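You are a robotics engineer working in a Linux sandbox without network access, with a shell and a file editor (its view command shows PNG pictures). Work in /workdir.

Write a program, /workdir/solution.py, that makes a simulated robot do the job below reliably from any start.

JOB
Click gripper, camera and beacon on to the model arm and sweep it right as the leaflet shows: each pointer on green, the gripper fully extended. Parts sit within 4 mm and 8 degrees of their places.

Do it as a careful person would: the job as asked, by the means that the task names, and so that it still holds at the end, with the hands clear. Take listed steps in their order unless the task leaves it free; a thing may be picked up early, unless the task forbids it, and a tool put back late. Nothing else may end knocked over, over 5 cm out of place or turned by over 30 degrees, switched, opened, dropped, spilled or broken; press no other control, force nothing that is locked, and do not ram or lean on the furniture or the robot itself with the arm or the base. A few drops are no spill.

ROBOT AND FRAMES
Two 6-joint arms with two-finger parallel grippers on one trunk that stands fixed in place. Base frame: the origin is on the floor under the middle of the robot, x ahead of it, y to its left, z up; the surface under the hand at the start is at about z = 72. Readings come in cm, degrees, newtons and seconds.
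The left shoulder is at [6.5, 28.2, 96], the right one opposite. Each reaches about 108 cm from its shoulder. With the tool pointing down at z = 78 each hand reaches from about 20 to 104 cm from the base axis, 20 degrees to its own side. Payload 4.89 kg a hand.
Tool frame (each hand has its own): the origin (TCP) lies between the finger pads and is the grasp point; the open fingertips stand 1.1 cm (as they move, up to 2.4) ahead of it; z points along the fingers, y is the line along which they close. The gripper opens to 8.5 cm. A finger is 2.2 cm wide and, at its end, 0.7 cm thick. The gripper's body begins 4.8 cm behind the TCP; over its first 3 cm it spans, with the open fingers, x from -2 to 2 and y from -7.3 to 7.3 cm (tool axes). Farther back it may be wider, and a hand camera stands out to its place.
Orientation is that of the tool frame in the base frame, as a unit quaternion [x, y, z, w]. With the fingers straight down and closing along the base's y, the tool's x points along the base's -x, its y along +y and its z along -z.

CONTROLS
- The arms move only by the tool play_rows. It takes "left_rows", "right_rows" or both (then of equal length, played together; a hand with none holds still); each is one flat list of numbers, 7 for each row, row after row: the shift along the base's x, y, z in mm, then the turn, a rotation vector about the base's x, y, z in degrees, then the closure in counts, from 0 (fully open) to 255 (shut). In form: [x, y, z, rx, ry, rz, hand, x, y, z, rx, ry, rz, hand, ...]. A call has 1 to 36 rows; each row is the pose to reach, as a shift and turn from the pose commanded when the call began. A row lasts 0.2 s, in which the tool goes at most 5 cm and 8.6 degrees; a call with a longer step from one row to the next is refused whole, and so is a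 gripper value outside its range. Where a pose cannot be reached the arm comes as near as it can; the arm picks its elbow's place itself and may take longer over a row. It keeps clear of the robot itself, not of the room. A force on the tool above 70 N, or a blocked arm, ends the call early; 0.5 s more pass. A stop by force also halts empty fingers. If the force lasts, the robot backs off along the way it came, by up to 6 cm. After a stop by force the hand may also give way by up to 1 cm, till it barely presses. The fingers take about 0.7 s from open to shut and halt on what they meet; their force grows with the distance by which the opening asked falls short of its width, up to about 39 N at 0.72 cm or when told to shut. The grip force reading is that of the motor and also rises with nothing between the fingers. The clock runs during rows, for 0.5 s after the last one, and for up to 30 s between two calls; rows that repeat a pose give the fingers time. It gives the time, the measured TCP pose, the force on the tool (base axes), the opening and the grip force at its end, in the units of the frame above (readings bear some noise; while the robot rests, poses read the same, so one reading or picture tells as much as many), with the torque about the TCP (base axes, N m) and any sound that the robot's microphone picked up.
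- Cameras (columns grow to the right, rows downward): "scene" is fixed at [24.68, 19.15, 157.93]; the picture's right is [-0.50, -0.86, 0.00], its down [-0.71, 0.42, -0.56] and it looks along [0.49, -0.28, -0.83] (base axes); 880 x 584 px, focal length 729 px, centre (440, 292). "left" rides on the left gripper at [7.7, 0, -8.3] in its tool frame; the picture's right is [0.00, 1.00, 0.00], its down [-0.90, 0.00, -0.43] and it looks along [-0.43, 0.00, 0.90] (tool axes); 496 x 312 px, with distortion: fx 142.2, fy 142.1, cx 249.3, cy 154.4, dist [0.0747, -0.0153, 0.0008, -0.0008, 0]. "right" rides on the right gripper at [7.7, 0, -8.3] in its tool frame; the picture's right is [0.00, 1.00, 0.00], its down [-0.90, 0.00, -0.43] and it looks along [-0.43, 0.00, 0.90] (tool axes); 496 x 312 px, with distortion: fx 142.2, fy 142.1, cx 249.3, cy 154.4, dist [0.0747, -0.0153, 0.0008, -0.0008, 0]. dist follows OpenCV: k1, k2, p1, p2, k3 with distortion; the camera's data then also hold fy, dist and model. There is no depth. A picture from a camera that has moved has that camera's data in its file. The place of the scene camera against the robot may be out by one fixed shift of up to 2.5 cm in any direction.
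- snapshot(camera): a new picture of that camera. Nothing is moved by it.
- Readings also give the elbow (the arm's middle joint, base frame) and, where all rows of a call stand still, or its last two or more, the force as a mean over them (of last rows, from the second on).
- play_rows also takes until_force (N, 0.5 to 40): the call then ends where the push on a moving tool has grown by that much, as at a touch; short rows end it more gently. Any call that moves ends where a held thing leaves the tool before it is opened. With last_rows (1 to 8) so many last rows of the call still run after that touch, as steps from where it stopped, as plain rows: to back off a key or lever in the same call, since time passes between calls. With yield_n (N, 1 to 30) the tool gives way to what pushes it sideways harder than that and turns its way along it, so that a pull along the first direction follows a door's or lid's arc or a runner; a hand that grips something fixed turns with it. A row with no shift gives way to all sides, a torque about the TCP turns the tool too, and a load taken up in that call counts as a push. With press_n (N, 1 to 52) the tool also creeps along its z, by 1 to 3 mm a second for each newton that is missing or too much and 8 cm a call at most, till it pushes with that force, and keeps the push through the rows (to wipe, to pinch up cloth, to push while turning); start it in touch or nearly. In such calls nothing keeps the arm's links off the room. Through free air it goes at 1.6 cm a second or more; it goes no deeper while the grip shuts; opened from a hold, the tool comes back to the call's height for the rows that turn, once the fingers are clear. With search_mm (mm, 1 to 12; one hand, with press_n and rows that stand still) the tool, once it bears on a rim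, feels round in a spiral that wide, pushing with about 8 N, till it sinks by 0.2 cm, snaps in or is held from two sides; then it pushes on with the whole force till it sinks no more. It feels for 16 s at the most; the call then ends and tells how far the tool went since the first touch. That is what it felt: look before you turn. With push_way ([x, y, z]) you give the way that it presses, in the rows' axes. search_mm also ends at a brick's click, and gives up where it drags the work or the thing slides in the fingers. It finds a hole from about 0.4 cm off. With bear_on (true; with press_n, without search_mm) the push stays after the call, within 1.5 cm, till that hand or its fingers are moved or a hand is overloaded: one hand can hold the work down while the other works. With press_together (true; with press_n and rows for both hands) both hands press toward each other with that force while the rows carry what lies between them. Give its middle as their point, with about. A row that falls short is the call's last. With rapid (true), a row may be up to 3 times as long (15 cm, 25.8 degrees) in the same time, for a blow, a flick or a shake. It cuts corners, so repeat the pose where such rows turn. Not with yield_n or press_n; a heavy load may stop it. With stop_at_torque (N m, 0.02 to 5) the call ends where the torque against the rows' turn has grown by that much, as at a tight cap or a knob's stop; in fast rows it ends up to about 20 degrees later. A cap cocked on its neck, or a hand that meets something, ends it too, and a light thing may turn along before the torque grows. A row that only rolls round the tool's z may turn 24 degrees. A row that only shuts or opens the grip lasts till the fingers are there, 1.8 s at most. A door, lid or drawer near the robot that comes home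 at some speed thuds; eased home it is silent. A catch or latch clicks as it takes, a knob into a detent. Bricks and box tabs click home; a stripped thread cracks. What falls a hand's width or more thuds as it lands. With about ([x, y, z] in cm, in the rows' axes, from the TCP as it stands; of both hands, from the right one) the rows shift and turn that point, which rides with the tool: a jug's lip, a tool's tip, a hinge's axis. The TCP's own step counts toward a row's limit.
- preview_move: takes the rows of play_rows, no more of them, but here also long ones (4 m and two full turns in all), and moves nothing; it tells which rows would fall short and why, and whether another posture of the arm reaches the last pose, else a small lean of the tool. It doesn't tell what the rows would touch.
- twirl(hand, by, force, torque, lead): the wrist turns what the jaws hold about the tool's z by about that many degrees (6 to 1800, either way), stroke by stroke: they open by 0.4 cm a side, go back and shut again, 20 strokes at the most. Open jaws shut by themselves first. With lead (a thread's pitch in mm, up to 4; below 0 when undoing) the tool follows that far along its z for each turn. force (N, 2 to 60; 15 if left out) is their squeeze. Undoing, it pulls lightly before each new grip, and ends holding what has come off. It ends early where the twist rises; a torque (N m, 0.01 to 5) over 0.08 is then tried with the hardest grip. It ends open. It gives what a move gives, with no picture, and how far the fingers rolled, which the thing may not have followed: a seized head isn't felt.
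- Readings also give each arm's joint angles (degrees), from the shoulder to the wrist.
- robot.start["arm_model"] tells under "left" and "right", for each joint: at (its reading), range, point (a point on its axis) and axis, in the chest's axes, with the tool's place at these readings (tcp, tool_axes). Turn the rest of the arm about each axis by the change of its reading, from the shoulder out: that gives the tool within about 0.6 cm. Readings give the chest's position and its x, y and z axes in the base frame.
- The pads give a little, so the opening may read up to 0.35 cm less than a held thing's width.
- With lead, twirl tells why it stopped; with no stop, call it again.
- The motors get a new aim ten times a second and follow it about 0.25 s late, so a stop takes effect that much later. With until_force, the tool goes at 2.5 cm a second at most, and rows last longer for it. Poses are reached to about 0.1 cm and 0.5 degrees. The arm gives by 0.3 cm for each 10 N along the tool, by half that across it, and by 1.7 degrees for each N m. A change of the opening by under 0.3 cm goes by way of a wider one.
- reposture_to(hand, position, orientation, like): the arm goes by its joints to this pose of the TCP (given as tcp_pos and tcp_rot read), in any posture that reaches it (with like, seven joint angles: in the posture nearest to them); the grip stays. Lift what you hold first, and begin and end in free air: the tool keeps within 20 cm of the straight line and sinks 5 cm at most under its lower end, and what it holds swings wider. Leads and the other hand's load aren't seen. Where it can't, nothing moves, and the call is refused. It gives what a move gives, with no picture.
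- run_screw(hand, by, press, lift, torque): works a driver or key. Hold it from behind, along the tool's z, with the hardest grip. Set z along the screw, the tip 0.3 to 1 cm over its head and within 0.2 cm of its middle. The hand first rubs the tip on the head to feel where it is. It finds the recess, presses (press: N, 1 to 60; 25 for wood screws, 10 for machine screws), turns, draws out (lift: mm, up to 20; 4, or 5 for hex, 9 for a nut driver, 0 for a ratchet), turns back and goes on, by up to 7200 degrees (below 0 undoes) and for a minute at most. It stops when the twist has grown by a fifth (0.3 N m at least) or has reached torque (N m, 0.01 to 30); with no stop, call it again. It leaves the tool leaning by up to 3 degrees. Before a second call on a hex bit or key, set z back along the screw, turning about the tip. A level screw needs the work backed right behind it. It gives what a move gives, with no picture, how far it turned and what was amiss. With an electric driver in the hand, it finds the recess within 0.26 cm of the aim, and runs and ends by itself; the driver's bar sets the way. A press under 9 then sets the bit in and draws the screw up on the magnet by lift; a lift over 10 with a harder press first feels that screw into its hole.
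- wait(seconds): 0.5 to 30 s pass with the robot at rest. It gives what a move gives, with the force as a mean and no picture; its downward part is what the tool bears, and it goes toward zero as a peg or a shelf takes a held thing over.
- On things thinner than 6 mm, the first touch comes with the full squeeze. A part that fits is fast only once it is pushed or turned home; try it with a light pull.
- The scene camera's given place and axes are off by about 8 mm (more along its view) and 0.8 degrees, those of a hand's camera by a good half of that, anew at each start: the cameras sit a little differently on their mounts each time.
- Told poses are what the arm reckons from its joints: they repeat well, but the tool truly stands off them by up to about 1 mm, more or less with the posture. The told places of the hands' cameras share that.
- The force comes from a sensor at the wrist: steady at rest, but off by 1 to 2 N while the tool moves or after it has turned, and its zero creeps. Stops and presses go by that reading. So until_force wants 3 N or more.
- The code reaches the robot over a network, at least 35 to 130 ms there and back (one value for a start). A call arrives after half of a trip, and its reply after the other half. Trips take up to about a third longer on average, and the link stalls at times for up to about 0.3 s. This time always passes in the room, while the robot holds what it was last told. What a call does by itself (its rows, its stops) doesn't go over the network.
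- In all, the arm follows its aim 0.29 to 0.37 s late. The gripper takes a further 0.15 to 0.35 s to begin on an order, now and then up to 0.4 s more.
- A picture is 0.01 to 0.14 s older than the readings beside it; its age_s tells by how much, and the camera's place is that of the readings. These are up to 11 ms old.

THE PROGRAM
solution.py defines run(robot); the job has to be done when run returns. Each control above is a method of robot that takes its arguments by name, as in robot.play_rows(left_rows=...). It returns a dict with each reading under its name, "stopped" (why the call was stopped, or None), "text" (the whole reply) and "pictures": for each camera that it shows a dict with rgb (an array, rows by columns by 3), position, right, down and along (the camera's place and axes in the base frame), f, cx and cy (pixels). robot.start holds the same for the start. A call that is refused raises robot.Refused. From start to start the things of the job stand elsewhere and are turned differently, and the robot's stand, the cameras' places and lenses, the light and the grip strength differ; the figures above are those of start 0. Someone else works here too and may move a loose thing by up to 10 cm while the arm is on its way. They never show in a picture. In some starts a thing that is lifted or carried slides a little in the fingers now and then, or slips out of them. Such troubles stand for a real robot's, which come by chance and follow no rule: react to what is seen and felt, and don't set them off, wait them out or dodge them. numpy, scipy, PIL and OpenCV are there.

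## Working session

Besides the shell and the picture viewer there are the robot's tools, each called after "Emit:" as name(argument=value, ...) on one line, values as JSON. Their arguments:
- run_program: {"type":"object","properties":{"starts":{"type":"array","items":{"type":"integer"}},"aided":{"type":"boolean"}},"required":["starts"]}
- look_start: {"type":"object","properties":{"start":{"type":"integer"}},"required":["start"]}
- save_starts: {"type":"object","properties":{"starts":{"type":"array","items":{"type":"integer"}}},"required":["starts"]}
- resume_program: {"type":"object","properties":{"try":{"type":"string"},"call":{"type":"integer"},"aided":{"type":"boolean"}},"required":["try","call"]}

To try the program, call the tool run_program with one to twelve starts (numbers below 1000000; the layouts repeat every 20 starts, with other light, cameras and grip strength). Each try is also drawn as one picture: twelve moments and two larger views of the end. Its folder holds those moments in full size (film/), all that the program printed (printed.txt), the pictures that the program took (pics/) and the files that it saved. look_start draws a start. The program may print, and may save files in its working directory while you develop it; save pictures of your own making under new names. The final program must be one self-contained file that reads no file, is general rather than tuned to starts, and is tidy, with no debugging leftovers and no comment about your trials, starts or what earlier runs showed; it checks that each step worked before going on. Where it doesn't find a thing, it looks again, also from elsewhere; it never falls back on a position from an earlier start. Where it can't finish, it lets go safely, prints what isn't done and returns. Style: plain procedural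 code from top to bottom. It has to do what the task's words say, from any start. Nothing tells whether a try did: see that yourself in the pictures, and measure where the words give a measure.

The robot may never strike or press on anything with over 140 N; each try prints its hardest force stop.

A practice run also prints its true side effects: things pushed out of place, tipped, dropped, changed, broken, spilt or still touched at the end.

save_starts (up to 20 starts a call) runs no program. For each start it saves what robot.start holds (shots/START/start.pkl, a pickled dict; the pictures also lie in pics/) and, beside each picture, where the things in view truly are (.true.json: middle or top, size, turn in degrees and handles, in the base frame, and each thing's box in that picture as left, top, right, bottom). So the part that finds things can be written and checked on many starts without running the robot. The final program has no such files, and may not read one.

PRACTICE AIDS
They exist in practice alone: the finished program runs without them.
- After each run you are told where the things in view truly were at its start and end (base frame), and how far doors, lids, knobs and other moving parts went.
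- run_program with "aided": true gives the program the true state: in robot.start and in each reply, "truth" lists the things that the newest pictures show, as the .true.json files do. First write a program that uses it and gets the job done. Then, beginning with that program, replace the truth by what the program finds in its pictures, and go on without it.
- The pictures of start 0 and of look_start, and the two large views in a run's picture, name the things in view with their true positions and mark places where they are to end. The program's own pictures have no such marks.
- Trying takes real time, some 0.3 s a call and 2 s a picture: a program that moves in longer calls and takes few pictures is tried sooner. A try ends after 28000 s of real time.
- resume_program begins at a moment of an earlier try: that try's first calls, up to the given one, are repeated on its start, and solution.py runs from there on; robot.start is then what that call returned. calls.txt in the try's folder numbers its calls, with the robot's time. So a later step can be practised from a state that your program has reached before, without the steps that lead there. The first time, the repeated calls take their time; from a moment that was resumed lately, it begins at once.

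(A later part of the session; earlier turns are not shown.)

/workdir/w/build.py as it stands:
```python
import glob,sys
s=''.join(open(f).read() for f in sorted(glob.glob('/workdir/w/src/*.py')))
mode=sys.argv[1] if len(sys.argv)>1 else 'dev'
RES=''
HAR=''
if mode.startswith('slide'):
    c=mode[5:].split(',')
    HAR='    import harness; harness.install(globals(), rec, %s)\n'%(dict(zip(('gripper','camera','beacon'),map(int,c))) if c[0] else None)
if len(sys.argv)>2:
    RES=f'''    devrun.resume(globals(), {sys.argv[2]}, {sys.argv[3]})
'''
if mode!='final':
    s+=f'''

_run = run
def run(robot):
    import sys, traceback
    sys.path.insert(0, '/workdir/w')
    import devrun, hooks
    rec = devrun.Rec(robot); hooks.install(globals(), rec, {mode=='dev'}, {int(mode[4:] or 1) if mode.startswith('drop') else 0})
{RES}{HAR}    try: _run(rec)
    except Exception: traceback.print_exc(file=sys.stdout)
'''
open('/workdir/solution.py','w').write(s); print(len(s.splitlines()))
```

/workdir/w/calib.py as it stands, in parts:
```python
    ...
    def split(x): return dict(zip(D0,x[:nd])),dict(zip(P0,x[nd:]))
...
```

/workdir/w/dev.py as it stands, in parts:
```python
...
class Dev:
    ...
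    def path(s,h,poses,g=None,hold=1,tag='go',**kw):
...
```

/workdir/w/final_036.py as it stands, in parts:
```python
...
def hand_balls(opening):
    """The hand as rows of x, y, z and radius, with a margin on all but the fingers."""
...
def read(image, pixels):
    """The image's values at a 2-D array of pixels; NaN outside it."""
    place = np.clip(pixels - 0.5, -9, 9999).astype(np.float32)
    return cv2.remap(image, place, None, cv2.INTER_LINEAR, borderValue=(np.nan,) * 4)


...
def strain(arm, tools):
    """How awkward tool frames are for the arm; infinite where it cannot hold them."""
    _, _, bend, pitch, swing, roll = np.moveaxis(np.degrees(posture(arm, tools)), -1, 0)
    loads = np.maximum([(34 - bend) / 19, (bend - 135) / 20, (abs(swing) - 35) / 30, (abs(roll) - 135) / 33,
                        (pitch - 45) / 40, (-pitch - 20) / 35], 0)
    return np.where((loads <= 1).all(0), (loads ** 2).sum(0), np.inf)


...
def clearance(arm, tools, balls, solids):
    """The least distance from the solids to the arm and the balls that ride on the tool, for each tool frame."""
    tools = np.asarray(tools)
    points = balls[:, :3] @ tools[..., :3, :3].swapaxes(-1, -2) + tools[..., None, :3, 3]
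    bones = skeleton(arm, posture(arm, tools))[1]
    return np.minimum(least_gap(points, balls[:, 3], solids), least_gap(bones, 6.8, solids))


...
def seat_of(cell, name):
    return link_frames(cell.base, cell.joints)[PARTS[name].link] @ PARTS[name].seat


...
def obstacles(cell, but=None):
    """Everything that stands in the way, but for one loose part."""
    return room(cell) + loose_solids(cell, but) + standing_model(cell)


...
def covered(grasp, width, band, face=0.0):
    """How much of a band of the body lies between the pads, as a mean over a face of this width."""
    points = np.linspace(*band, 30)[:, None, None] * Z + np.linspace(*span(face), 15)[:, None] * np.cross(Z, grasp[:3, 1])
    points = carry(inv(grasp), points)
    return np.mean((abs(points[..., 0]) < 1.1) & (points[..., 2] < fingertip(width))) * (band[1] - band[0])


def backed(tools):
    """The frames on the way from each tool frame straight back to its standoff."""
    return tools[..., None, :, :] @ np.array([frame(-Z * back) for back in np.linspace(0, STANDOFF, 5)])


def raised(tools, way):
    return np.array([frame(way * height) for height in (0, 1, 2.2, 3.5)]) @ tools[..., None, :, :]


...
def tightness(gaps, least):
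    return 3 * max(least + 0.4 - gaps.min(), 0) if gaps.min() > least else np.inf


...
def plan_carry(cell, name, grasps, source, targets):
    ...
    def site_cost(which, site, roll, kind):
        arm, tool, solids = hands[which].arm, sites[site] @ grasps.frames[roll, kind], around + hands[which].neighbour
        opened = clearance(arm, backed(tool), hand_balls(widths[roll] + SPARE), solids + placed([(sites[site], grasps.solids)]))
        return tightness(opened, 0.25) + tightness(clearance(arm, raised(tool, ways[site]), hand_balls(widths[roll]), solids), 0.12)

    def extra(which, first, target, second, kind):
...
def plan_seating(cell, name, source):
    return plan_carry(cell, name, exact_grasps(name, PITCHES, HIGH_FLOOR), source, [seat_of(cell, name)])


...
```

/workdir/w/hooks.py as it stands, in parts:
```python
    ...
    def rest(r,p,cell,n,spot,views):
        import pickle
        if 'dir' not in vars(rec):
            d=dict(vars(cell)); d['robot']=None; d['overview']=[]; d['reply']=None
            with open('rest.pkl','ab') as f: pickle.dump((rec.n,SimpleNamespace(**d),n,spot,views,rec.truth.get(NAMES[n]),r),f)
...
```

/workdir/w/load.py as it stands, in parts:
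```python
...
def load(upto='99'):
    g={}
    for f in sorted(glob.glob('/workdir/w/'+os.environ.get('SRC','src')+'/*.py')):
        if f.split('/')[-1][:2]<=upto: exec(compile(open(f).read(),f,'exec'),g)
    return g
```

```bash
cd /workdir/w; cat > gaps.py <<'E'
import sys,glob,pickle,re,numpy as np,importlib.util,os
from types import SimpleNamespace
from multiprocessing import Pool
np.set_printoptions(precision=2,suppress=True,linewidth=200)
sp=importlib.util.spec_from_file_location('S',sys.argv[1]); S=importlib.util.module_from_spec(sp); sp.loader.exec_module(S)
def one(d):
    for f in sorted(glob.glob(d+'/cell_*.pkl'),key=lambda f:int(f.split('_')[-1][:-4])):
        try: cell=SimpleNamespace(**pickle.load(open(f,'rb')))
        except Exception as e: return None
        if list(cell.seated)==['gripper'] and 'camera' in cell.loose: break
    else: return None
    n=int(d.split('start')[1]); cell.failures=0
    # the part as measured at its first locate
    pose=cell.loose['camera']
    if os.path.exists(d+'/rest.pkl'):
        fh=open(d+'/rest.pkl','rb')
        try:
            while True:
                e=pickle.load(fh)
                if e[2]=='camera' and e[-1][1]>.46: pose=e[-1][0]; break
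        except Exception: pass
    cell.loose['camera']=pose
    out=[]
    for src in (pose,):
        p=S.plan_seating(cell,'camera',src)
        if not p: out.append('no direct plan'); continue
        seat=S.seat_of(cell,'camera'); tool=seat@p.turn@p.grasp; rel=S.inv(seat)@tool
        g=S.clearance(p.hand.arm,S.raised(tool,seat[:3,2]),S.hand_balls(p.width),S.obstacles(cell,'camera'))
        go=S.clearance(p.hand.arm,S.backed(tool),S.hand_balls(p.width+S.SPARE),S.obstacles(cell,'camera'))
        out.append(f"{p.hand.side[0]} w{p.width} z{rel[:3,2]} tcp{rel[:3,3]} gap{g} open{go.min():.2f} bite{S.covered(p.grasp,p.width,(.62,2.8),1.9):.2f} strain{S.strain(p.hand.arm,tool):.2f}")
    return (n%20,os.path.basename(d),out)
if __name__=='__main__':
    ds=[d for d in sorted(glob.glob('../runs/0*_start*')) if int(os.path.basename(d)[:3])>=int(sys.argv[2])]
    rs=[r for r in Pool(4).map(one,ds) if r]
    for r in sorted(rs): print(r[0],r[1],*r[2])
E
nproc; time OMP_NUM_THREADS=1 python gaps.py final_036.py 25
```

```text
2
0 025_start40 l w2.17 z[-0.    0.21 -0.98] tcp[-0.   -0.17  3.91] gap[0.13 0.26 0.44 0.75] open0.62 bite1.20 strain0.34
0 031_start0 l w2.17 z[-0.    0.14 -0.99] tcp[-0.   -0.03  3.86] gap[0.16 0.36 0.51 0.73] open0.73 bite1.25 strain0.09
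0 032_start0 l w2.17 z[-0.    0.21 -0.98] tcp[-0.    0.03  3.91] gap[0.16 0.41 0.63 0.86] open0.56 bite1.10 strain0.27
0 034_start220 r w2.17 z[ 0.    0.14 -0.99] tcp[ 0.   -0.28  3.86] gap[0.13 0.19 0.34 0.49] open0.76 bite1.30 strain0.20
1 025_start41 l w2.17 z[ 0.   -0.07 -1.  ] tcp[-0.    0.14  3.8 ] gap[0.38 0.51 0.43 0.39] open0.85 bite1.37 strain0.00
1 027_start61 l w2.17 z[-0.   -0.07 -1.  ] tcp[0.   0.14 3.8 ] gap[0.41 0.51 0.43 0.39] open0.85 bite1.37 strain0.00
1 034_start221 l w2.17 z[-0.   -0.07 -1.  ] tcp[0.   0.14 3.8 ] gap[0.42 0.51 0.43 0.39] open0.85 bite1.37 strain0.00
2 026_start42 l w2.17 z[ 0.    0.21 -0.98] tcp[ 0.   -0.17  3.91] gap[0.13 0.26 0.45 0.75] open0.63 bite1.20 strain0.40
2 034_start222 l w2.17 z[ 0.    0.21 -0.98] tcp[ 0.   -0.17  3.91] gap[0.14 0.26 0.46 0.76] open0.64 bite1.20 strain0.36
2 035_start2 l w2.17 z[-0.    0.21 -0.98] tcp[-0.    0.03  3.91] gap[0.16 0.41 0.63 0.86] open0.60 bite1.10 strain0.35
3 026_start43 l w2.17 z[-0.    0.21 -0.98] tcp[ 0.   -0.17  3.91] gap[0.13 0.26 0.45 0.76] open0.63 bite1.20 strain0.33
3 034_start223 r w2.17 z[ 0.    0.14 -0.99] tcp[ 0.   -0.03  3.86] gap[0.16 0.36 0.51 0.73] open0.74 bite1.25 strain0.16
4 026_start44 l w2.17 z[ 0.    0.21 -0.98] tcp[ 0.   -0.17  3.91] gap[0.13 0.26 0.44 0.75] open0.63 bite1.20 strain0.30
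4 027_start44 r w2.17 z[-0.    0.14 -0.99] tcp[-0.   -0.28  3.86] gap[0.12 0.19 0.34 0.49] open0.75 bite1.30 strain0.09
4 034_start224 l w2.17 z[-0.    0.21 -0.98] tcp[-0.   -0.17  3.91] gap[0.14 0.26 0.46 0.76] open0.65 bite1.20 strain0.34
5 025_start45 l w2.17 z[ 0.    0.21 -0.98] tcp[0.   0.03 3.91] gap[0.16 0.41 0.63 0.86] open0.59 bite1.10 strain0.28
5 031_start5 l w2.17 z[ 0.    0.21 -0.98] tcp[0.   0.03 3.91] gap[0.16 0.31 0.63 0.74] open0.32 bite1.10 strain0.00
5 033_start205 l w2.17 z[ 0.    0.21 -0.98] tcp[0.   0.03 3.91] gap[0.16 0.41 0.63 0.86] open0.54 bite1.10 strain0.35
6 026_start46 l w2.17 z[-0.    0.21 -0.98] tcp[-0.    0.03  3.91] gap[0.16 0.41 0.63 0.86] open0.60 bite1.10 strain0.39
6 031_start6 no direct plan
6 032_start6 l w2.17 z[ 0.    0.21 -0.98] tcp[0.   0.03 3.91] gap[0.16 0.41 0.63 0.86] open0.61 bite1.10 strain0.37
6 034_start226 l w2.17 z[ 0.    0.21 -0.98] tcp[0.   0.03 3.91] gap[0.16 0.41 0.63 0.86] open0.59 bite1.10 strain0.37
7 025_start47 l w2.17 z[ 0.    0.07 -1.  ] tcp[ 0.   -0.14  3.8 ] gap[0.21 0.3  0.38 0.45] open0.81 bite1.37 strain0.11
7 034_start227 l w2.17 z[ 0.    0.07 -1.  ] tcp[-0.   -0.14  3.8 ] gap[0.18 0.29 0.38 0.45] open0.76 bite1.37 strain0.14
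7 035_start7 r w2.17 z[ 0.  0. -1.] tcp[ 0.   -0.    3.73] gap[0.26 0.42 0.42 0.42] open0.82 bite1.45 strain0.00
8 026_start48 l w2.17 z[ 0.    0.07 -1.  ] tcp[ 0.   -0.14  3.8 ] gap[0.16 0.29 0.37 0.45] open0.73 bite1.37 strain0.03
8 034_start228 l w2.17 z[-0.    0.07 -1.  ] tcp[ 0.   -0.14  3.8 ] gap[0.19 0.29 0.38 0.45] open0.77 bite1.37 strain0.04
9 026_start49 l w2.17 z[ 0.    0.21 -0.98] tcp[-0.   -0.17  3.91] gap[0.13 0.26 0.44 0.75] open0.62 bite1.20 strain0.32
9 034_start229 r w2.17 z[-0.    0.14 -0.99] tcp[ 0.   -0.03  3.86] gap[0.16 0.36 0.51 0.73] open0.74 bite1.25 strain0.27
9 035_start9 l w2.17 z[ 0.    0.21 -0.98] tcp[-0.   -0.17  3.91] gap[0.14 0.26 0.45 0.76] open0.64 bite1.20 strain0.31
10 027_start50 l w2.17 z[ 0.    0.21 -0.98] tcp[ 0.   -0.17  3.91] gap[0.14 0.26 0.45 0.76] open0.64 bite1.20 strain0.33
10 031_start10 no direct plan
10 032_start10 l w2.17 z[-0.    0.21 -0.98] tcp[ 0.   -0.17  3.91] gap[0.13 0.26 0.45 0.75] open0.63 bite1.20 strain0.32
10 033_start210 l w2.17 z[ 0.    0.21 -0.98] tcp[0.   0.03 3.91] gap[0.16 0.41 0.63 0.86] open0.60 bite1.10 strain0.35
11 025_start51 r w2.17 z[ 0.    0.07 -1.  ] tcp[ 0.   -0.14  3.8 ] gap[0.21 0.3  0.38 0.45] open0.81 bite1.37 strain0.06
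11 033_start211 r w2.17 z[ 0.    0.07 -1.  ] tcp[-0.   -0.14  3.8 ] gap[0.25 0.33 0.38 0.45] open0.81 bite1.37 strain0.15
12 026_start52 l w2.17 z[-0.   -0.07 -1.  ] tcp[0.   0.14 3.8 ] gap[0.37 0.51 0.43 0.39] open0.85 bite1.37 strain0.00
12 033_start212 no direct plan
13 026_start53 l w2.17 z[ 0.    0.14 -0.99] tcp[ 0.   -0.28  3.86] gap[0.13 0.19 0.34 0.49] open0.76 bite1.30 strain0.06
13 033_start213 l w2.17 z[ 0.    0.14 -0.99] tcp[ 0.   -0.03  3.86] gap[0.16 0.36 0.51 0.73] open0.74 bite1.25 strain0.08
13 034_start213 l w2.17 z[ 0.    0.14 -0.99] tcp[ 0.   -0.28  3.86] gap[0.12 0.19 0.34 0.49] open0.74 bite1.30 strain0.06
13 035_start13 l w2.17 z[ 0.    0.14 -0.99] tcp[ 0.   -0.28  3.86] gap[0.12 0.19 0.34 0.49] open0.74 bite1.30 strain0.04
14 027_start54 l w2.17 z[-0.  0. -1.] tcp[-0.    0.    3.73] gap[0.25 0.42 0.42 0.42] open0.82 bite1.45 strain0.00
14 033_start214 l w2.17 z[-0.  0. -1.] tcp[-0.    0.    3.73] gap[0.24 0.42 0.42 0.42] open0.82 bite1.45 strain0.00
14 034_start214 l w2.17 z[ 0.  0. -1.] tcp[0.   0.   3.73] gap[0.22 0.42 0.42 0.42] open0.82 bite1.45 strain0.00
15 026_start55 l w2.17 z[-0.   -0.07 -1.  ] tcp[0.   0.14 3.8 ] gap[0.41 0.51 0.43 0.39] open0.85 bite1.37 strain0.00
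15 033_start215 l w2.17 z[-0.   -0.07 -1.  ] tcp[0.   0.14 3.8 ] gap[0.4  0.51 0.43 0.39] open0.85 bite1.37 strain0.00
15 035_start15 r w2.17 z[ 0.  0. -1.] tcp[0.   0.   3.73] gap[0.24 0.42 0.42 0.42] open0.82 bite1.45 strain0.00
16 027_start56 l w2.17 z[-0.    0.21 -0.98] tcp[ 0.   -0.17  3.91] gap[0.13 0.26 0.44 0.75] open0.62 bite1.20 strain0.31
16 033_start216 l w2.17 z[-0.    0.21 -0.98] tcp[ 0.   -0.17  3.91] gap[0.14 0.26 0.45 0.76] open0.64 bite1.20 strain0.29
16 034_start216 l w2.17 z[-0.    0.21 -0.98] tcp[-0.    0.03  3.91] gap[0.16 0.41 0.63 0.86] open0.59 bite1.10 strain0.28
17 026_start57 l w2.17 z[ 0.    0.21 -0.98] tcp[ 0.   -0.17  3.91] gap[0.14 0.26 0.46 0.77] open0.65 bite1.20 strain0.31
17 033_start217 l w2.17 z[ 0.    0.21 -0.98] tcp[ 0.   -0.17  3.91] gap[0.13 0.26 0.44 0.75] open0.62 bite1.20 strain0.29
18 025_start58 l w2.17 z[ 0.    0.14 -0.99] tcp[ 0.   -0.28  3.86] gap[0.13 0.21 0.34 0.49] open0.81 bite1.30 strain0.00
18 033_start218 l w2.17 z[-0.    0.21 -0.98] tcp[0.   0.03 3.91] gap[0.16 0.41 0.63 0.86] open0.53 bite1.10 strain0.00
18 035_start18 l w2.17 z[ 0.    0.14 -0.99] tcp[-0.   -0.28  3.86] gap[0.13 0.19 0.34 0.49] open0.77 bite1.30 strain0.00
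19 027_start59 r w2.17 z[-0.    0.14 -0.99] tcp[ 0.   -0.03  3.86] gap[0.16 0.36 0.51 0.73] open0.74 bite1.25 strain0.27
19 037_start239 r w2.17 z[-0.    0.14 -0.99] tcp[-0.   -0.28  3.86] gap[0.13 0.2  0.34 0.49] open0.79 bite1.30 strain0.16
real	0m51.419s
user	1m38.430s
sys	0m1.726s
```

```bash
cd /workdir/runs; for d in 02[3-9]_* 03[0-7]_*; do awk -v d=$d '/pick camera/{c=1} /pick (beacon|gripper)/{c=0} c&&/^\[[0-9]+\] push/{print d, $0}' $d/printed.txt; done | cut -c1-170
```

```text
024_start31 [296] push 0.0 right [ 0.09  0.07 -0.12] Fz [0.6, 3.6, 4.5, 5.4, 5.9] F [0.6 1.2 5.9]
025_start45 [290] push -0.5023593094821536 left [ 0.09  0.24 -0.48] Fz [0.6, 2.8, 3.3, 4.0, 2.9] F [1.2 1.3 3.1]
025_start45 [296] push -0.5946502151299375 left [ 0.11  0.22 -0.57] Fz [3.1, 3.5, 3.3] F [0.9 0.4 3.4]
025_start45 [302] push -0.5672754842347539 left [ 0.07  0.17 -0.55] Fz [2.8, 3.5, 6.8] F [-0.5  0.   6.8]
025_start51 [196] push 0.0 right [ 0.11  0.13 -0.14] Fz [-0.3, 1.9, 3.0, 1.2, 4.5] F [0.  1.  4.5]
032_start10 [201] push -0.0005942454257836404 left [-0.01 -0.02  0.  ] Fz [0.1, 3.1, 2.9, 5.7, 7.6, 8.9, 10.9] F [ 1.   0.4 10.9]
032_start6 [153] push -0.007861795902465793 left [ 0.02 -0.06 -0.01] Fz [1.5, 2.8, 4.6, 6.9, 6.9, 6.9, 6.0, 6.6, 8.4, 9.9] F [-0.6  0.   9.9]
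033_start216 [584] push 0.0 left [ 0.04 -0.08 -0.02] Fz [-0.1, 0.7, 3.0, 2.5, 3.6, 4.0, 4.8, 5.4] F [-2.  -1.2  5.4]
037_start239 [103] push 0.0 right [ 0.    0.04 -0.1 ] Fz [-0.1, 2.0, 1.6] F [3.8 2.6 1.6]
```

```bash
cd /workdir/w; python - <<'E'
s=open('final_036.py').read()
old='''        return tightness(opened, 0.25) + tightness(clearance(arm, raised(tool, ways[site]), hand_balls(widths[roll]), solids), 0.12)
'''
new='''        balls = hand_balls(widths[roll])
        shut, fingers = (clearance(arm, raised(tool, ways[site]), some, solids) for some in (balls, balls[balls[:, 3] == 0]))
        # A finger that brushes a neighbour of the seat wedges against it, so its room counts once more there.
        return tightness(opened, 0.25) + tightness(shut, 0.12) + (tightness(fingers, 0) if site else 0)
'''
assert s.count(old)==1
open('cand.py','w').write(s.replace(old,new))
E
cat > gaps2.py <<'E'
import sys,glob,pickle,copy,numpy as np,importlib.util,os
from types import SimpleNamespace
from multiprocessing import Pool
np.set_printoptions(precision=2,suppress=True,linewidth=200)
def mod(f):
    sp=importlib.util.spec_from_file_location('S',f); S=importlib.util.module_from_spec(sp); sp.loader.exec_module(S); return S
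A,B=mod('final_036.py'),mod(sys.argv[1])
def one(d):
    out=[]; rests=[]
    if os.path.exists(d+'/rest.pkl'):
        fh=open(d+'/rest.pkl','rb')
        try:
            while True: e=pickle.load(fh); rests.append((e[2],e[-1]))
        except Exception: pass
    fs=sorted(glob.glob(d+'/cell_*.pkl'),key=lambda f:int(f.split('_')[-1][:-4]))
    for f,name,before in zip(fs,('gripper','camera','beacon'),([],['gripper'],['gripper','camera'])):
        try: raw=open(f,'rb').read(); cell=SimpleNamespace(**pickle.loads(raw))
        except Exception: continue
        pose=next((r[0] for n,r in rests if n==name and r[1]>.46),None)
        if list(cell.seated)!=before or pose is None: continue
        res=[]
        for S in (A,B):
            cell=SimpleNamespace(**pickle.loads(raw)); cell.failures=0; cell.loose[name]=pose
            p=S.plan_seating(cell,name,pose)
            if not p: res.append('none'); continue
            seat=S.seat_of(cell,name); tool=seat@p.turn@p.grasp; rel=S.inv(seat)@tool; b=S.hand_balls(p.width)
            g=S.clearance(p.hand.arm,S.raised(tool,seat[:3,2]),b[b[:,3]==0],S.obstacles(cell,name))
            res.append(f"{p.hand.side[0]} w{p.width} z{(rel[:3,2]+1e-6).round(2)+0} tcp{(rel[:3,3]+1e-6).round(2)+0} fing{g.min():.2f} st{S.strain(p.hand.arm,tool):.2f}")
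        out.append((name,int(d.split('start')[1])%20,os.path.basename(d),res))
    return out
if __name__=='__main__':
    ds=[d for d in sorted(glob.glob('../runs/0*_start*')) if int(os.path.basename(d)[:3])>=int(sys.argv[2])]
    rs=sorted(sum(Pool(2).map(one,ds),[]))
    for name in ('gripper','camera','beacon'):
        mine=[r for r in rs if r[0]==name]; print(name,len(mine),'changed',sum(r[3][0]!=r[3][1] for r in mine))
        for r in mine:
            if r[3][0]!=r[3][1]: print('  ',r[1],r[2],r[3][0],' -> ',r[3][1])
            elif name=='camera': print('  ',r[1],r[2],r[3][0],' same')
E
time OMP_NUM_THREADS=1 python gaps2.py cand.py 26
```

```text
gripper 53 changed 0
camera 36 changed 12
   0 034_start220 r w2.17 z[ 0.    0.14 -0.99] tcp[ 0.   -0.28  3.86] fing0.13 st0.20  ->  r w2.17 z[ 0.    0.14 -0.99] tcp[ 0.   -0.03  3.86] fing0.27 st0.27
   1 027_start61 l w2.17 z[ 0.   -0.07 -1.  ] tcp[0.   0.14 3.8 ] fing0.39 st0.00  same
   1 034_start221 l w2.17 z[ 0.   -0.07 -1.  ] tcp[0.   0.14 3.8 ] fing0.39 st0.00  same
   2 026_start42 l w2.17 z[ 0.    0.21 -0.98] tcp[ 0.   -0.17  3.91] fing0.13 st0.40  same
   2 034_start222 l w2.17 z[ 0.    0.21 -0.98] tcp[ 0.   -0.17  3.91] fing0.14 st0.36  same
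   3 026_start43 l w2.17 z[ 0.    0.21 -0.98] tcp[ 0.   -0.17  3.91] fing0.13 st0.33  ->  l w2.17 z[ 0.    0.21 -0.98] tcp[0.   0.03 3.91] fing0.25 st0.35
   3 034_start223 r w2.17 z[ 0.    0.14 -0.99] tcp[ 0.   -0.03  3.86] fing0.26 st0.16  same
   4 026_start44 l w2.17 z[ 0.    0.21 -0.98] tcp[ 0.   -0.17  3.91] fing0.13 st0.30  ->  l w2.17 z[ 0.    0.21 -0.98] tcp[0.   0.03 3.91] fing0.24 st0.32
   4 027_start44 r w2.17 z[ 0.    0.14 -0.99] tcp[ 0.   -0.28  3.86] fing0.12 st0.09  ->  r w2.17 z[ 0.    0.14 -0.99] tcp[ 0.   -0.03  3.86] fing0.26 st0.14
   4 034_start224 l w2.17 z[ 0.    0.21 -0.98] tcp[ 0.   -0.17  3.91] fing0.14 st0.34  same
   5 033_start205 l w2.17 z[ 0.    0.21 -0.98] tcp[0.   0.03 3.91] fing0.24 st0.35  same
   6 026_start46 l w2.17 z[ 0.    0.21 -0.98] tcp[0.   0.03 3.91] fing0.24 st0.39  same
   6 034_start226 l w2.17 z[ 0.    0.21 -0.98] tcp[0.   0.03 3.91] fing0.24 st0.37  same
   7 034_start227 l w2.17 z[ 0.    0.07 -1.  ] tcp[ 0.   -0.14  3.8 ] fing0.27 st0.14  ->  r w2.17 z[ 0.  0. -1.] tcp[0.   0.   3.73] fing0.42 st0.00
   8 034_start228 l w2.17 z[ 0.    0.07 -1.  ] tcp[ 0.   -0.14  3.8 ] fing0.27 st0.04  ->  l w2.17 z[ 0.  0. -1.] tcp[0.   0.   3.73] fing0.42 st0.16
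   9 026_start49 l w2.17 z[ 0.    0.21 -0.98] tcp[ 0.   -0.17  3.91] fing0.13 st0.32  ->  r w2.17 z[ 0.    0.14 -0.99] tcp[ 0.   -0.03  3.86] fing0.28 st0.12
   9 034_start229 r w2.17 z[ 0.    0.14 -0.99] tcp[ 0.   -0.03  3.86] fing0.26 st0.27  same
   10 027_start50 l w2.17 z[ 0.    0.21 -0.98] tcp[ 0.   -0.17  3.91] fing0.14 st0.33  same
   10 033_start210 l w2.17 z[ 0.    0.21 -0.98] tcp[0.   0.03 3.91] fing0.24 st0.35  same
   12 026_start52 l w2.17 z[ 0.   -0.07 -1.  ] tcp[0.   0.14 3.8 ] fing0.39 st0.00  same
   12 033_start212 none  same
   13 026_start53 l w2.17 z[ 0.    0.14 -0.99] tcp[ 0.   -0.28  3.86] fing0.13 st0.06  ->  l w2.17 z[ 0.    0.14 -0.99] tcp[ 0.   -0.03  3.86] fing0.28 st0.07
   13 033_start213 l w2.17 z[ 0.    0.14 -0.99] tcp[ 0.   -0.03  3.86] fing0.26 st0.08  same
   13 034_start213 l w2.17 z[ 0.    0.14 -0.99] tcp[ 0.   -0.28  3.86] fing0.12 st0.06  ->  l w2.17 z[ 0.    0.14 -0.99] tcp[ 0.   -0.03  3.86] fing0.26 st0.08
   14 027_start54 l w2.17 z[ 0.  0. -1.] tcp[0.   0.   3.73] fing0.42 st0.00  same
   14 033_start214 l w2.17 z[ 0.  0. -1.] tcp[0.   0.   3.73] fing0.42 st0.00  same
   14 034_start214 l w2.17 z[ 0.  0. -1.] tcp[0.   0.   3.73] fing0.42 st0.00  same
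   15 026_start55 l w2.17 z[ 0.   -0.07 -1.  ] tcp[0.   0.14 3.8 ] fing0.39 st0.00  same
   15 033_start215 l w2.17 z[ 0.   -0.07 -1.  ] tcp[0.   0.14 3.8 ] fing0.39 st0.00  same
   16 027_start56 l w2.17 z[ 0.    0.21 -0.98] tcp[ 0.   -0.17  3.91] fing0.13 st0.31  ->  l w2.17 z[ 0.    0.21 -0.98] tcp[0.   0.03 3.91] fing0.24 st0.34
   16 033_start216 l w2.17 z[ 0.    0.21 -0.98] tcp[ 0.   -0.17  3.91] fing0.14 st0.29  same
   16 034_start216 l w2.17 z[ 0.    0.21 -0.98] tcp[0.   0.03 3.91] fing0.24 st0.28  same
   17 026_start57 l w2.17 z[ 0.    0.21 -0.98] tcp[ 0.   -0.17  3.91] fing0.14 st0.31  same
   17 033_start217 l w2.17 z[ 0.    0.21 -0.98] tcp[ 0.   -0.17  3.91] fing0.13 st0.29  ->  l w2.17 z[ 0.    0.21 -0.98] tcp[0.   0.03 3.91] fing0.24 st0.31
   18 033_start218 l w2.17 z[ 0.    0.21 -0.98] tcp[0.   0.03 3.91] fing0.24 st0.00  same
   19 037_start239 r w2.17 z[ 0.    0.14 -0.99] tcp[ 0.   -0.28  3.86] fing0.13 st0.16  ->  r w2.17 z[ 0.    0.14 -0.99] tcp[ 0.   -0.03  3.86] fing0.29 st0.23
beacon 32 changed 0
real	1m32.189s
user	2m57.144s
sys	0m2.303s
```

```bash
cd /workdir/w; python - <<'E'
f='src/80_plans.py'; s=open(f).read()
old='''        return tightness(opened, 0.25) + tightness(clearance(arm, raised(tool, ways[site]), hand_balls(widths[roll]), solids), 0.12)
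'''
new='''        lifted, balls = raised(tool, ways[site]), hand_balls(widths[roll])
        # A finger that brushes a neighbour of the seat can wedge against it, so fingers want more room there.
        fingers = clearance(arm, lifted, balls[balls[:, 3] == 0], solids).min() if site else np.inf
        return tightness(opened, 0.25) + tightness(clearance(arm, lifted, balls, solids), 0.12) + 6 * max(0.3 - fingers, 0)
'''
assert s.count(old)==1
open(f,'w').write(s.replace(old,new))
E
cat src/*.py > cand.py; diff final_036.py cand.py; time OMP_NUM_THREADS=1 python gaps2.py cand.py 26; grep -n "plan_carry" cand.py; sed -n 1190,1240p cand.py
```

```text
1168c1168,1171
<         return tightness(opened, 0.25) + tightness(clearance(arm, raised(tool, ways[site]), hand_balls(widths[roll]), solids), 0.12)
---
>         lifted, balls = raised(tool, ways[site]), hand_balls(widths[roll])
>         # A finger that brushes a neighbour of the seat can wedge against it, so fingers want more room there.
>         fingers = clearance(arm, lifted, balls[balls[:, 3] == 0], solids).min() if site else np.inf
>         return tightness(opened, 0.25) + tightness(clearance(arm, lifted, balls, solids), 0.12) + 6 * max(0.3 - fingers, 0)
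gripper 53 changed 0
camera 36 changed 17
   0 034_start220 r w2.17 z[ 0.    0.14 -0.99] tcp[ 0.   -0.28  3.86] fing0.13 st0.20  ->  r w2.17 z[ 0.    0.14 -0.99] tcp[ 0.   -0.03  3.86] fing0.27 st0.27
   1 027_start61 l w2.17 z[ 0.   -0.07 -1.  ] tcp[0.   0.14 3.8 ] fing0.39 st0.00  same
   1 034_start221 l w2.17 z[ 0.   -0.07 -1.  ] tcp[0.   0.14 3.8 ] fing0.39 st0.00  same
   2 026_start42 l w2.17 z[ 0.    0.21 -0.98] tcp[ 0.   -0.17  3.91] fing0.13 st0.40  same
   2 034_start222 l w2.17 z[ 0.    0.21 -0.98] tcp[ 0.   -0.17  3.91] fing0.14 st0.36  ->  l w2.17 z[ 0.    0.21 -0.98] tcp[0.   0.03 3.91] fing0.25 st0.40
   3 026_start43 l w2.17 z[ 0.    0.21 -0.98] tcp[ 0.   -0.17  3.91] fing0.13 st0.33  ->  l w2.17 z[ 0.    0.21 -0.98] tcp[0.   0.03 3.91] fing0.25 st0.35
   3 034_start223 r w2.17 z[ 0.    0.14 -0.99] tcp[ 0.   -0.03  3.86] fing0.26 st0.16  same
   4 026_start44 l w2.17 z[ 0.    0.21 -0.98] tcp[ 0.   -0.17  3.91] fing0.13 st0.30  ->  l w2.17 z[ 0.    0.21 -0.98] tcp[0.   0.03 3.91] fing0.24 st0.32
   4 027_start44 r w2.17 z[ 0.    0.14 -0.99] tcp[ 0.   -0.28  3.86] fing0.12 st0.09  ->  r w2.17 z[ 0.    0.14 -0.99] tcp[ 0.   -0.03  3.86] fing0.26 st0.14
   4 034_start224 l w2.17 z[ 0.    0.21 -0.98] tcp[ 0.   -0.17  3.91] fing0.14 st0.34  ->  l w2.17 z[ 0.    0.21 -0.98] tcp[0.   0.03 3.91] fing0.25 st0.36
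   5 033_start205 l w2.17 z[ 0.    0.21 -0.98] tcp[0.   0.03 3.91] fing0.24 st0.35  same
   6 026_start46 l w2.17 z[ 0.    0.21 -0.98] tcp[0.   0.03 3.91] fing0.24 st0.39  same
   6 034_start226 l w2.17 z[ 0.    0.21 -0.98] tcp[0.   0.03 3.91] fing0.24 st0.37  same
   7 034_start227 l w2.17 z[ 0.    0.07 -1.  ] tcp[ 0.   -0.14  3.8 ] fing0.27 st0.14  ->  r w2.17 z[ 0.  0. -1.] tcp[0.   0.   3.73] fing0.42 st0.00
   8 034_start228 l w2.17 z[ 0.    0.07 -1.  ] tcp[ 0.   -0.14  3.8 ] fing0.27 st0.04  ->  l w2.17 z[ 0.  0. -1.] tcp[0.   0.   3.73] fing0.42 st0.16
   9 026_start49 l w2.17 z[ 0.    0.21 -0.98] tcp[ 0.   -0.17  3.91] fing0.13 st0.32  ->  r w2.17 z[ 0.    0.14 -0.99] tcp[ 0.   -0.03  3.86] fing0.28 st0.12
   9 034_start229 r w2.17 z[ 0.    0.14 -0.99] tcp[ 0.   -0.03  3.86] fing0.26 st0.27  same
   10 027_start50 l w2.17 z[ 0.    0.21 -0.98] tcp[ 0.   -0.17  3.91] fing0.14 st0.33  ->  l w2.17 z[ 0.    0.21 -0.98] tcp[0.   0.03 3.91] fing0.25 st0.36
   10 033_start210 l w2.17 z[ 0.    0.21 -0.98] tcp[0.   0.03 3.91] fing0.24 st0.35  same
   12 026_start52 l w2.17 z[ 0.   -0.07 -1.  ] tcp[0.   0.14 3.8 ] fing0.39 st0.00  same
   12 033_start212 none  same
   13 026_start53 l w2.17 z[ 0.    0.14 -0.99] tcp[ 0.   -0.28  3.86] fing0.13 st0.06  ->  l w2.17 z[ 0.    0.14 -0.99] tcp[ 0.   -0.03  3.86] fing0.28 st0.07
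   13 033_start213 l w2.17 z[ 0.    0.14 -0.99] tcp[ 0.   -0.03  3.86] fing0.26 st0.08  same
   13 034_start213 l w2.17 z[ 0.    0.14 -0.99] tcp[ 0.   -0.28  3.86] fing0.12 st0.06  ->  l w2.17 z[ 0.    0.14 -0.99] tcp[ 0.   -0.03  3.86] fing0.26 st0.08
   14 027_start54 l w2.17 z[ 0.  0. -1.] tcp[0.   0.   3.73] fing0.42 st0.00  same
   14 033_start214 l w2.17 z[ 0.  0. -1.] tcp[0.   0.   3.73] fing0.42 st0.00  same
   14 034_start214 l w2.17 z[ 0.  0. -1.] tcp[0.   0.   3.73] fing0.42 st0.00  same
   15 026_start55 l w2.17 z[ 0.   -0.07 -1.  ] tcp[0.   0.14 3.8 ] fing0.39 st0.00  same
   15 033_start215 l w2.17 z[ 0.   -0.07 -1.  ] tcp[0.   0.14 3.8 ] fing0.39 st0.00  same
   16 027_start56 l w2.17 z[ 0.    0.21 -0.98] tcp[ 0.   -0.17  3.91] fing0.13 st0.31  ->  l w2.17 z[ 0.    0.21 -0.98] tcp[0.   0.03 3.91] fing0.24 st0.34
   16 033_start216 l w2.17 z[ 0.    0.21 -0.98] tcp[ 0.   -0.17  3.91] fing0.14 st0.29  ->  l w2.17 z[ 0.    0.21 -0.98] tcp[0.   0.03 3.91] fing0.25 st0.32
   16 034_start216 l w2.17 z[ 0.    0.21 -0.98] tcp[0.   0.03 3.91] fing0.24 st0.28  same
   17 026_start57 l w2.17 z[ 0.    0.21 -0.98] tcp[ 0.   -0.17  3.91] fing0.14 st0.31  ->  l w2.17 z[ 0.    0.21 -0.98] tcp[0.   0.03 3.91] fing0.26 st0.33
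   17 033_start217 l w2.17 z[ 0.    0.21 -0.98] tcp[ 0.   -0.17  3.91] fing0.13 st0.29  ->  l w2.17 z[ 0.    0.21 -0.98] tcp[0.   0.03 3.91] fing0.24 st0.31
   18 033_start218 l w2.17 z[ 0.    0.21 -0.98] tcp[0.   0.03 3.91] fing0.24 st0.00  same
   19 037_start239 r w2.17 z[ 0.    0.14 -0.99] tcp[ 0.   -0.28  3.86] fing0.13 st0.16  ->  r w2.17 z[ 0.    0.14 -0.99] tcp[ 0.   -0.03  3.86] fing0.29 st0.23
beacon 32 changed 0
1158:def plan_carry(cell, name, grasps, source, targets):
1191:    return plan_carry(cell, name, exact_grasps(name, PITCHES, HIGH_FLOOR), source, [seat_of(cell, name)])
1214:        return plan_carry(cell, name, exact_grasps(name, (120, 135), HIGH_FLOOR), pose, targets)
1217:    return plan_carry(cell, name, grasps, pose, targets)
1234:    plan = plan_carry(cell, name, grasps, upright, targets)
def plan_seating(cell, name, source):
    return plan_carry(cell, name, exact_grasps(name, PITCHES, HIGH_FLOOR), source, [seat_of(cell, name)])


def free_spots(cell, name):
    """Spots of bare table beside the model, far from the table's edge, with room to stand a part on; the best first."""
    masks = [uncovered(view, own_hand(view, with_load=False)) for view in cell.overview]
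    bare = cv2.erode(cv2.GaussianBlur(colour_map(cell.overview, masks, "plain", cell.table), (0, 0), 1.5), np.ones((17, 17)))
    points = MAP[::5, ::5] + Z * cell.table
    gaps = least_gap(points[:, :, None] + Z * 1.1, 3, standing_model(cell) + loose_solids(cell, name) + cell.leaflet)
    score = 6 * bare[::5, ::5] + np.minimum(gaps, 3.5) - norm((points - carry(cell.base, BESIDE))[..., :2], axis=-1) / 6
    score[(bare[::5, ::5] < 0.6) | (gaps < 1.5)] = -np.inf
    spots = []
    while len(spots) < 5 and np.isfinite(score.max()):
        spots.append(points[np.unravel_index(score.argmax(), score.shape)])
        score[norm(points - spots[-1], axis=-1) < 7] = -np.inf
    return spots


def plan_standing(cell, name):
    """A plan to stand a part on a free spot, from where it can be taken anew; one that is upside down is laid there."""
    pose, spots = cell.loose[name], free_spots(cell, name)
    if pose[2, 2] < -0.7:
        targets = [lying for spot in spots[:2] for lying in resting_poses(name, spot, 90, (0, 90))[::2]]
        return plan_carry(cell, name, exact_grasps(name, (120, 135), HIGH_FLOOR), pose, targets)
    targets = [frame(spot, Z * yaw) for spot in spots for yaw in range(0, PARTS[name].symmetry, 45)]
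    grasps = exact_grasps(name, PITCHES, HIGH_FLOOR) if pose[2, 2] > 0.7 else exact_grasps(name, (25, 35, 47, 60, 68), 0)
    return plan_carry(cell, name, grasps, pose, targets)


def plan_shifting(cell, name):
    """A plan to take a part round its middle, however it rests, and to lay it on a free spot, top toward the robot."""
    pose = cell.loose[name]
    upright = spin(Z, np.degrees(np.arctan2(pose[1, 2], pose[0, 2])))
    corners = carry(inv(upright) @ pose, corners_of(name))
    low, high = corners.min(0), corners.max(0)
    upright = upright @ frame((*(low + high)[:2] / 2, max(low[2], cell.table)))
    widths = {roll: round(np.ptp(corners @ spin(Z, roll)[:3, 1]) + 0.3, 1) for roll in range(0, 360, 15)}
    pitches = np.array([0, -18, 18, -34, 34, -48, 48, -60, 60])
    heights = 0.35 + 0.55 * np.cos(np.radians(pitches)) + 1.1 * abs(np.sin(np.radians(pitches)))
    frames = np.array([[pinch(roll, pitch, height, 0.55, 0, 2.0) for pitch, height in zip(pitches, heights)] for roll in widths])
    grasps = SimpleNamespace(frames=frames, costs=1.5 * np.array(list(widths.values()))[:, None] + (pitches / 40) ** 2,
                             widths=widths, symmetry=360, solids=[])
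    targets = [frame(spot, Z * yaw) for yaw, spot in product((180, 135, 225, 90, 270, 0), free_spots(cell, name))]
    plan = plan_carry(cell, name, grasps, upright, targets)
    if plan:
        plan.grasp, plan.target = upright @ plan.grasp, plan.target @ inv(upright) @ pose
    return plan


@lru_cache(maxsize=None)
real	1m28.671s
user	2m49.539s
sys	0m2.480s
```

```bash
cd /workdir/w; python build.py final; cp -r src src_039; cp ../solution.py final_039.py; cmp cand.py ../solution.py; python -m py_compile ../solution.py && md5sum ../solution.py
```

```text
1669
a557511208da0ae800aabd8f173608fc  ../solution.py
```

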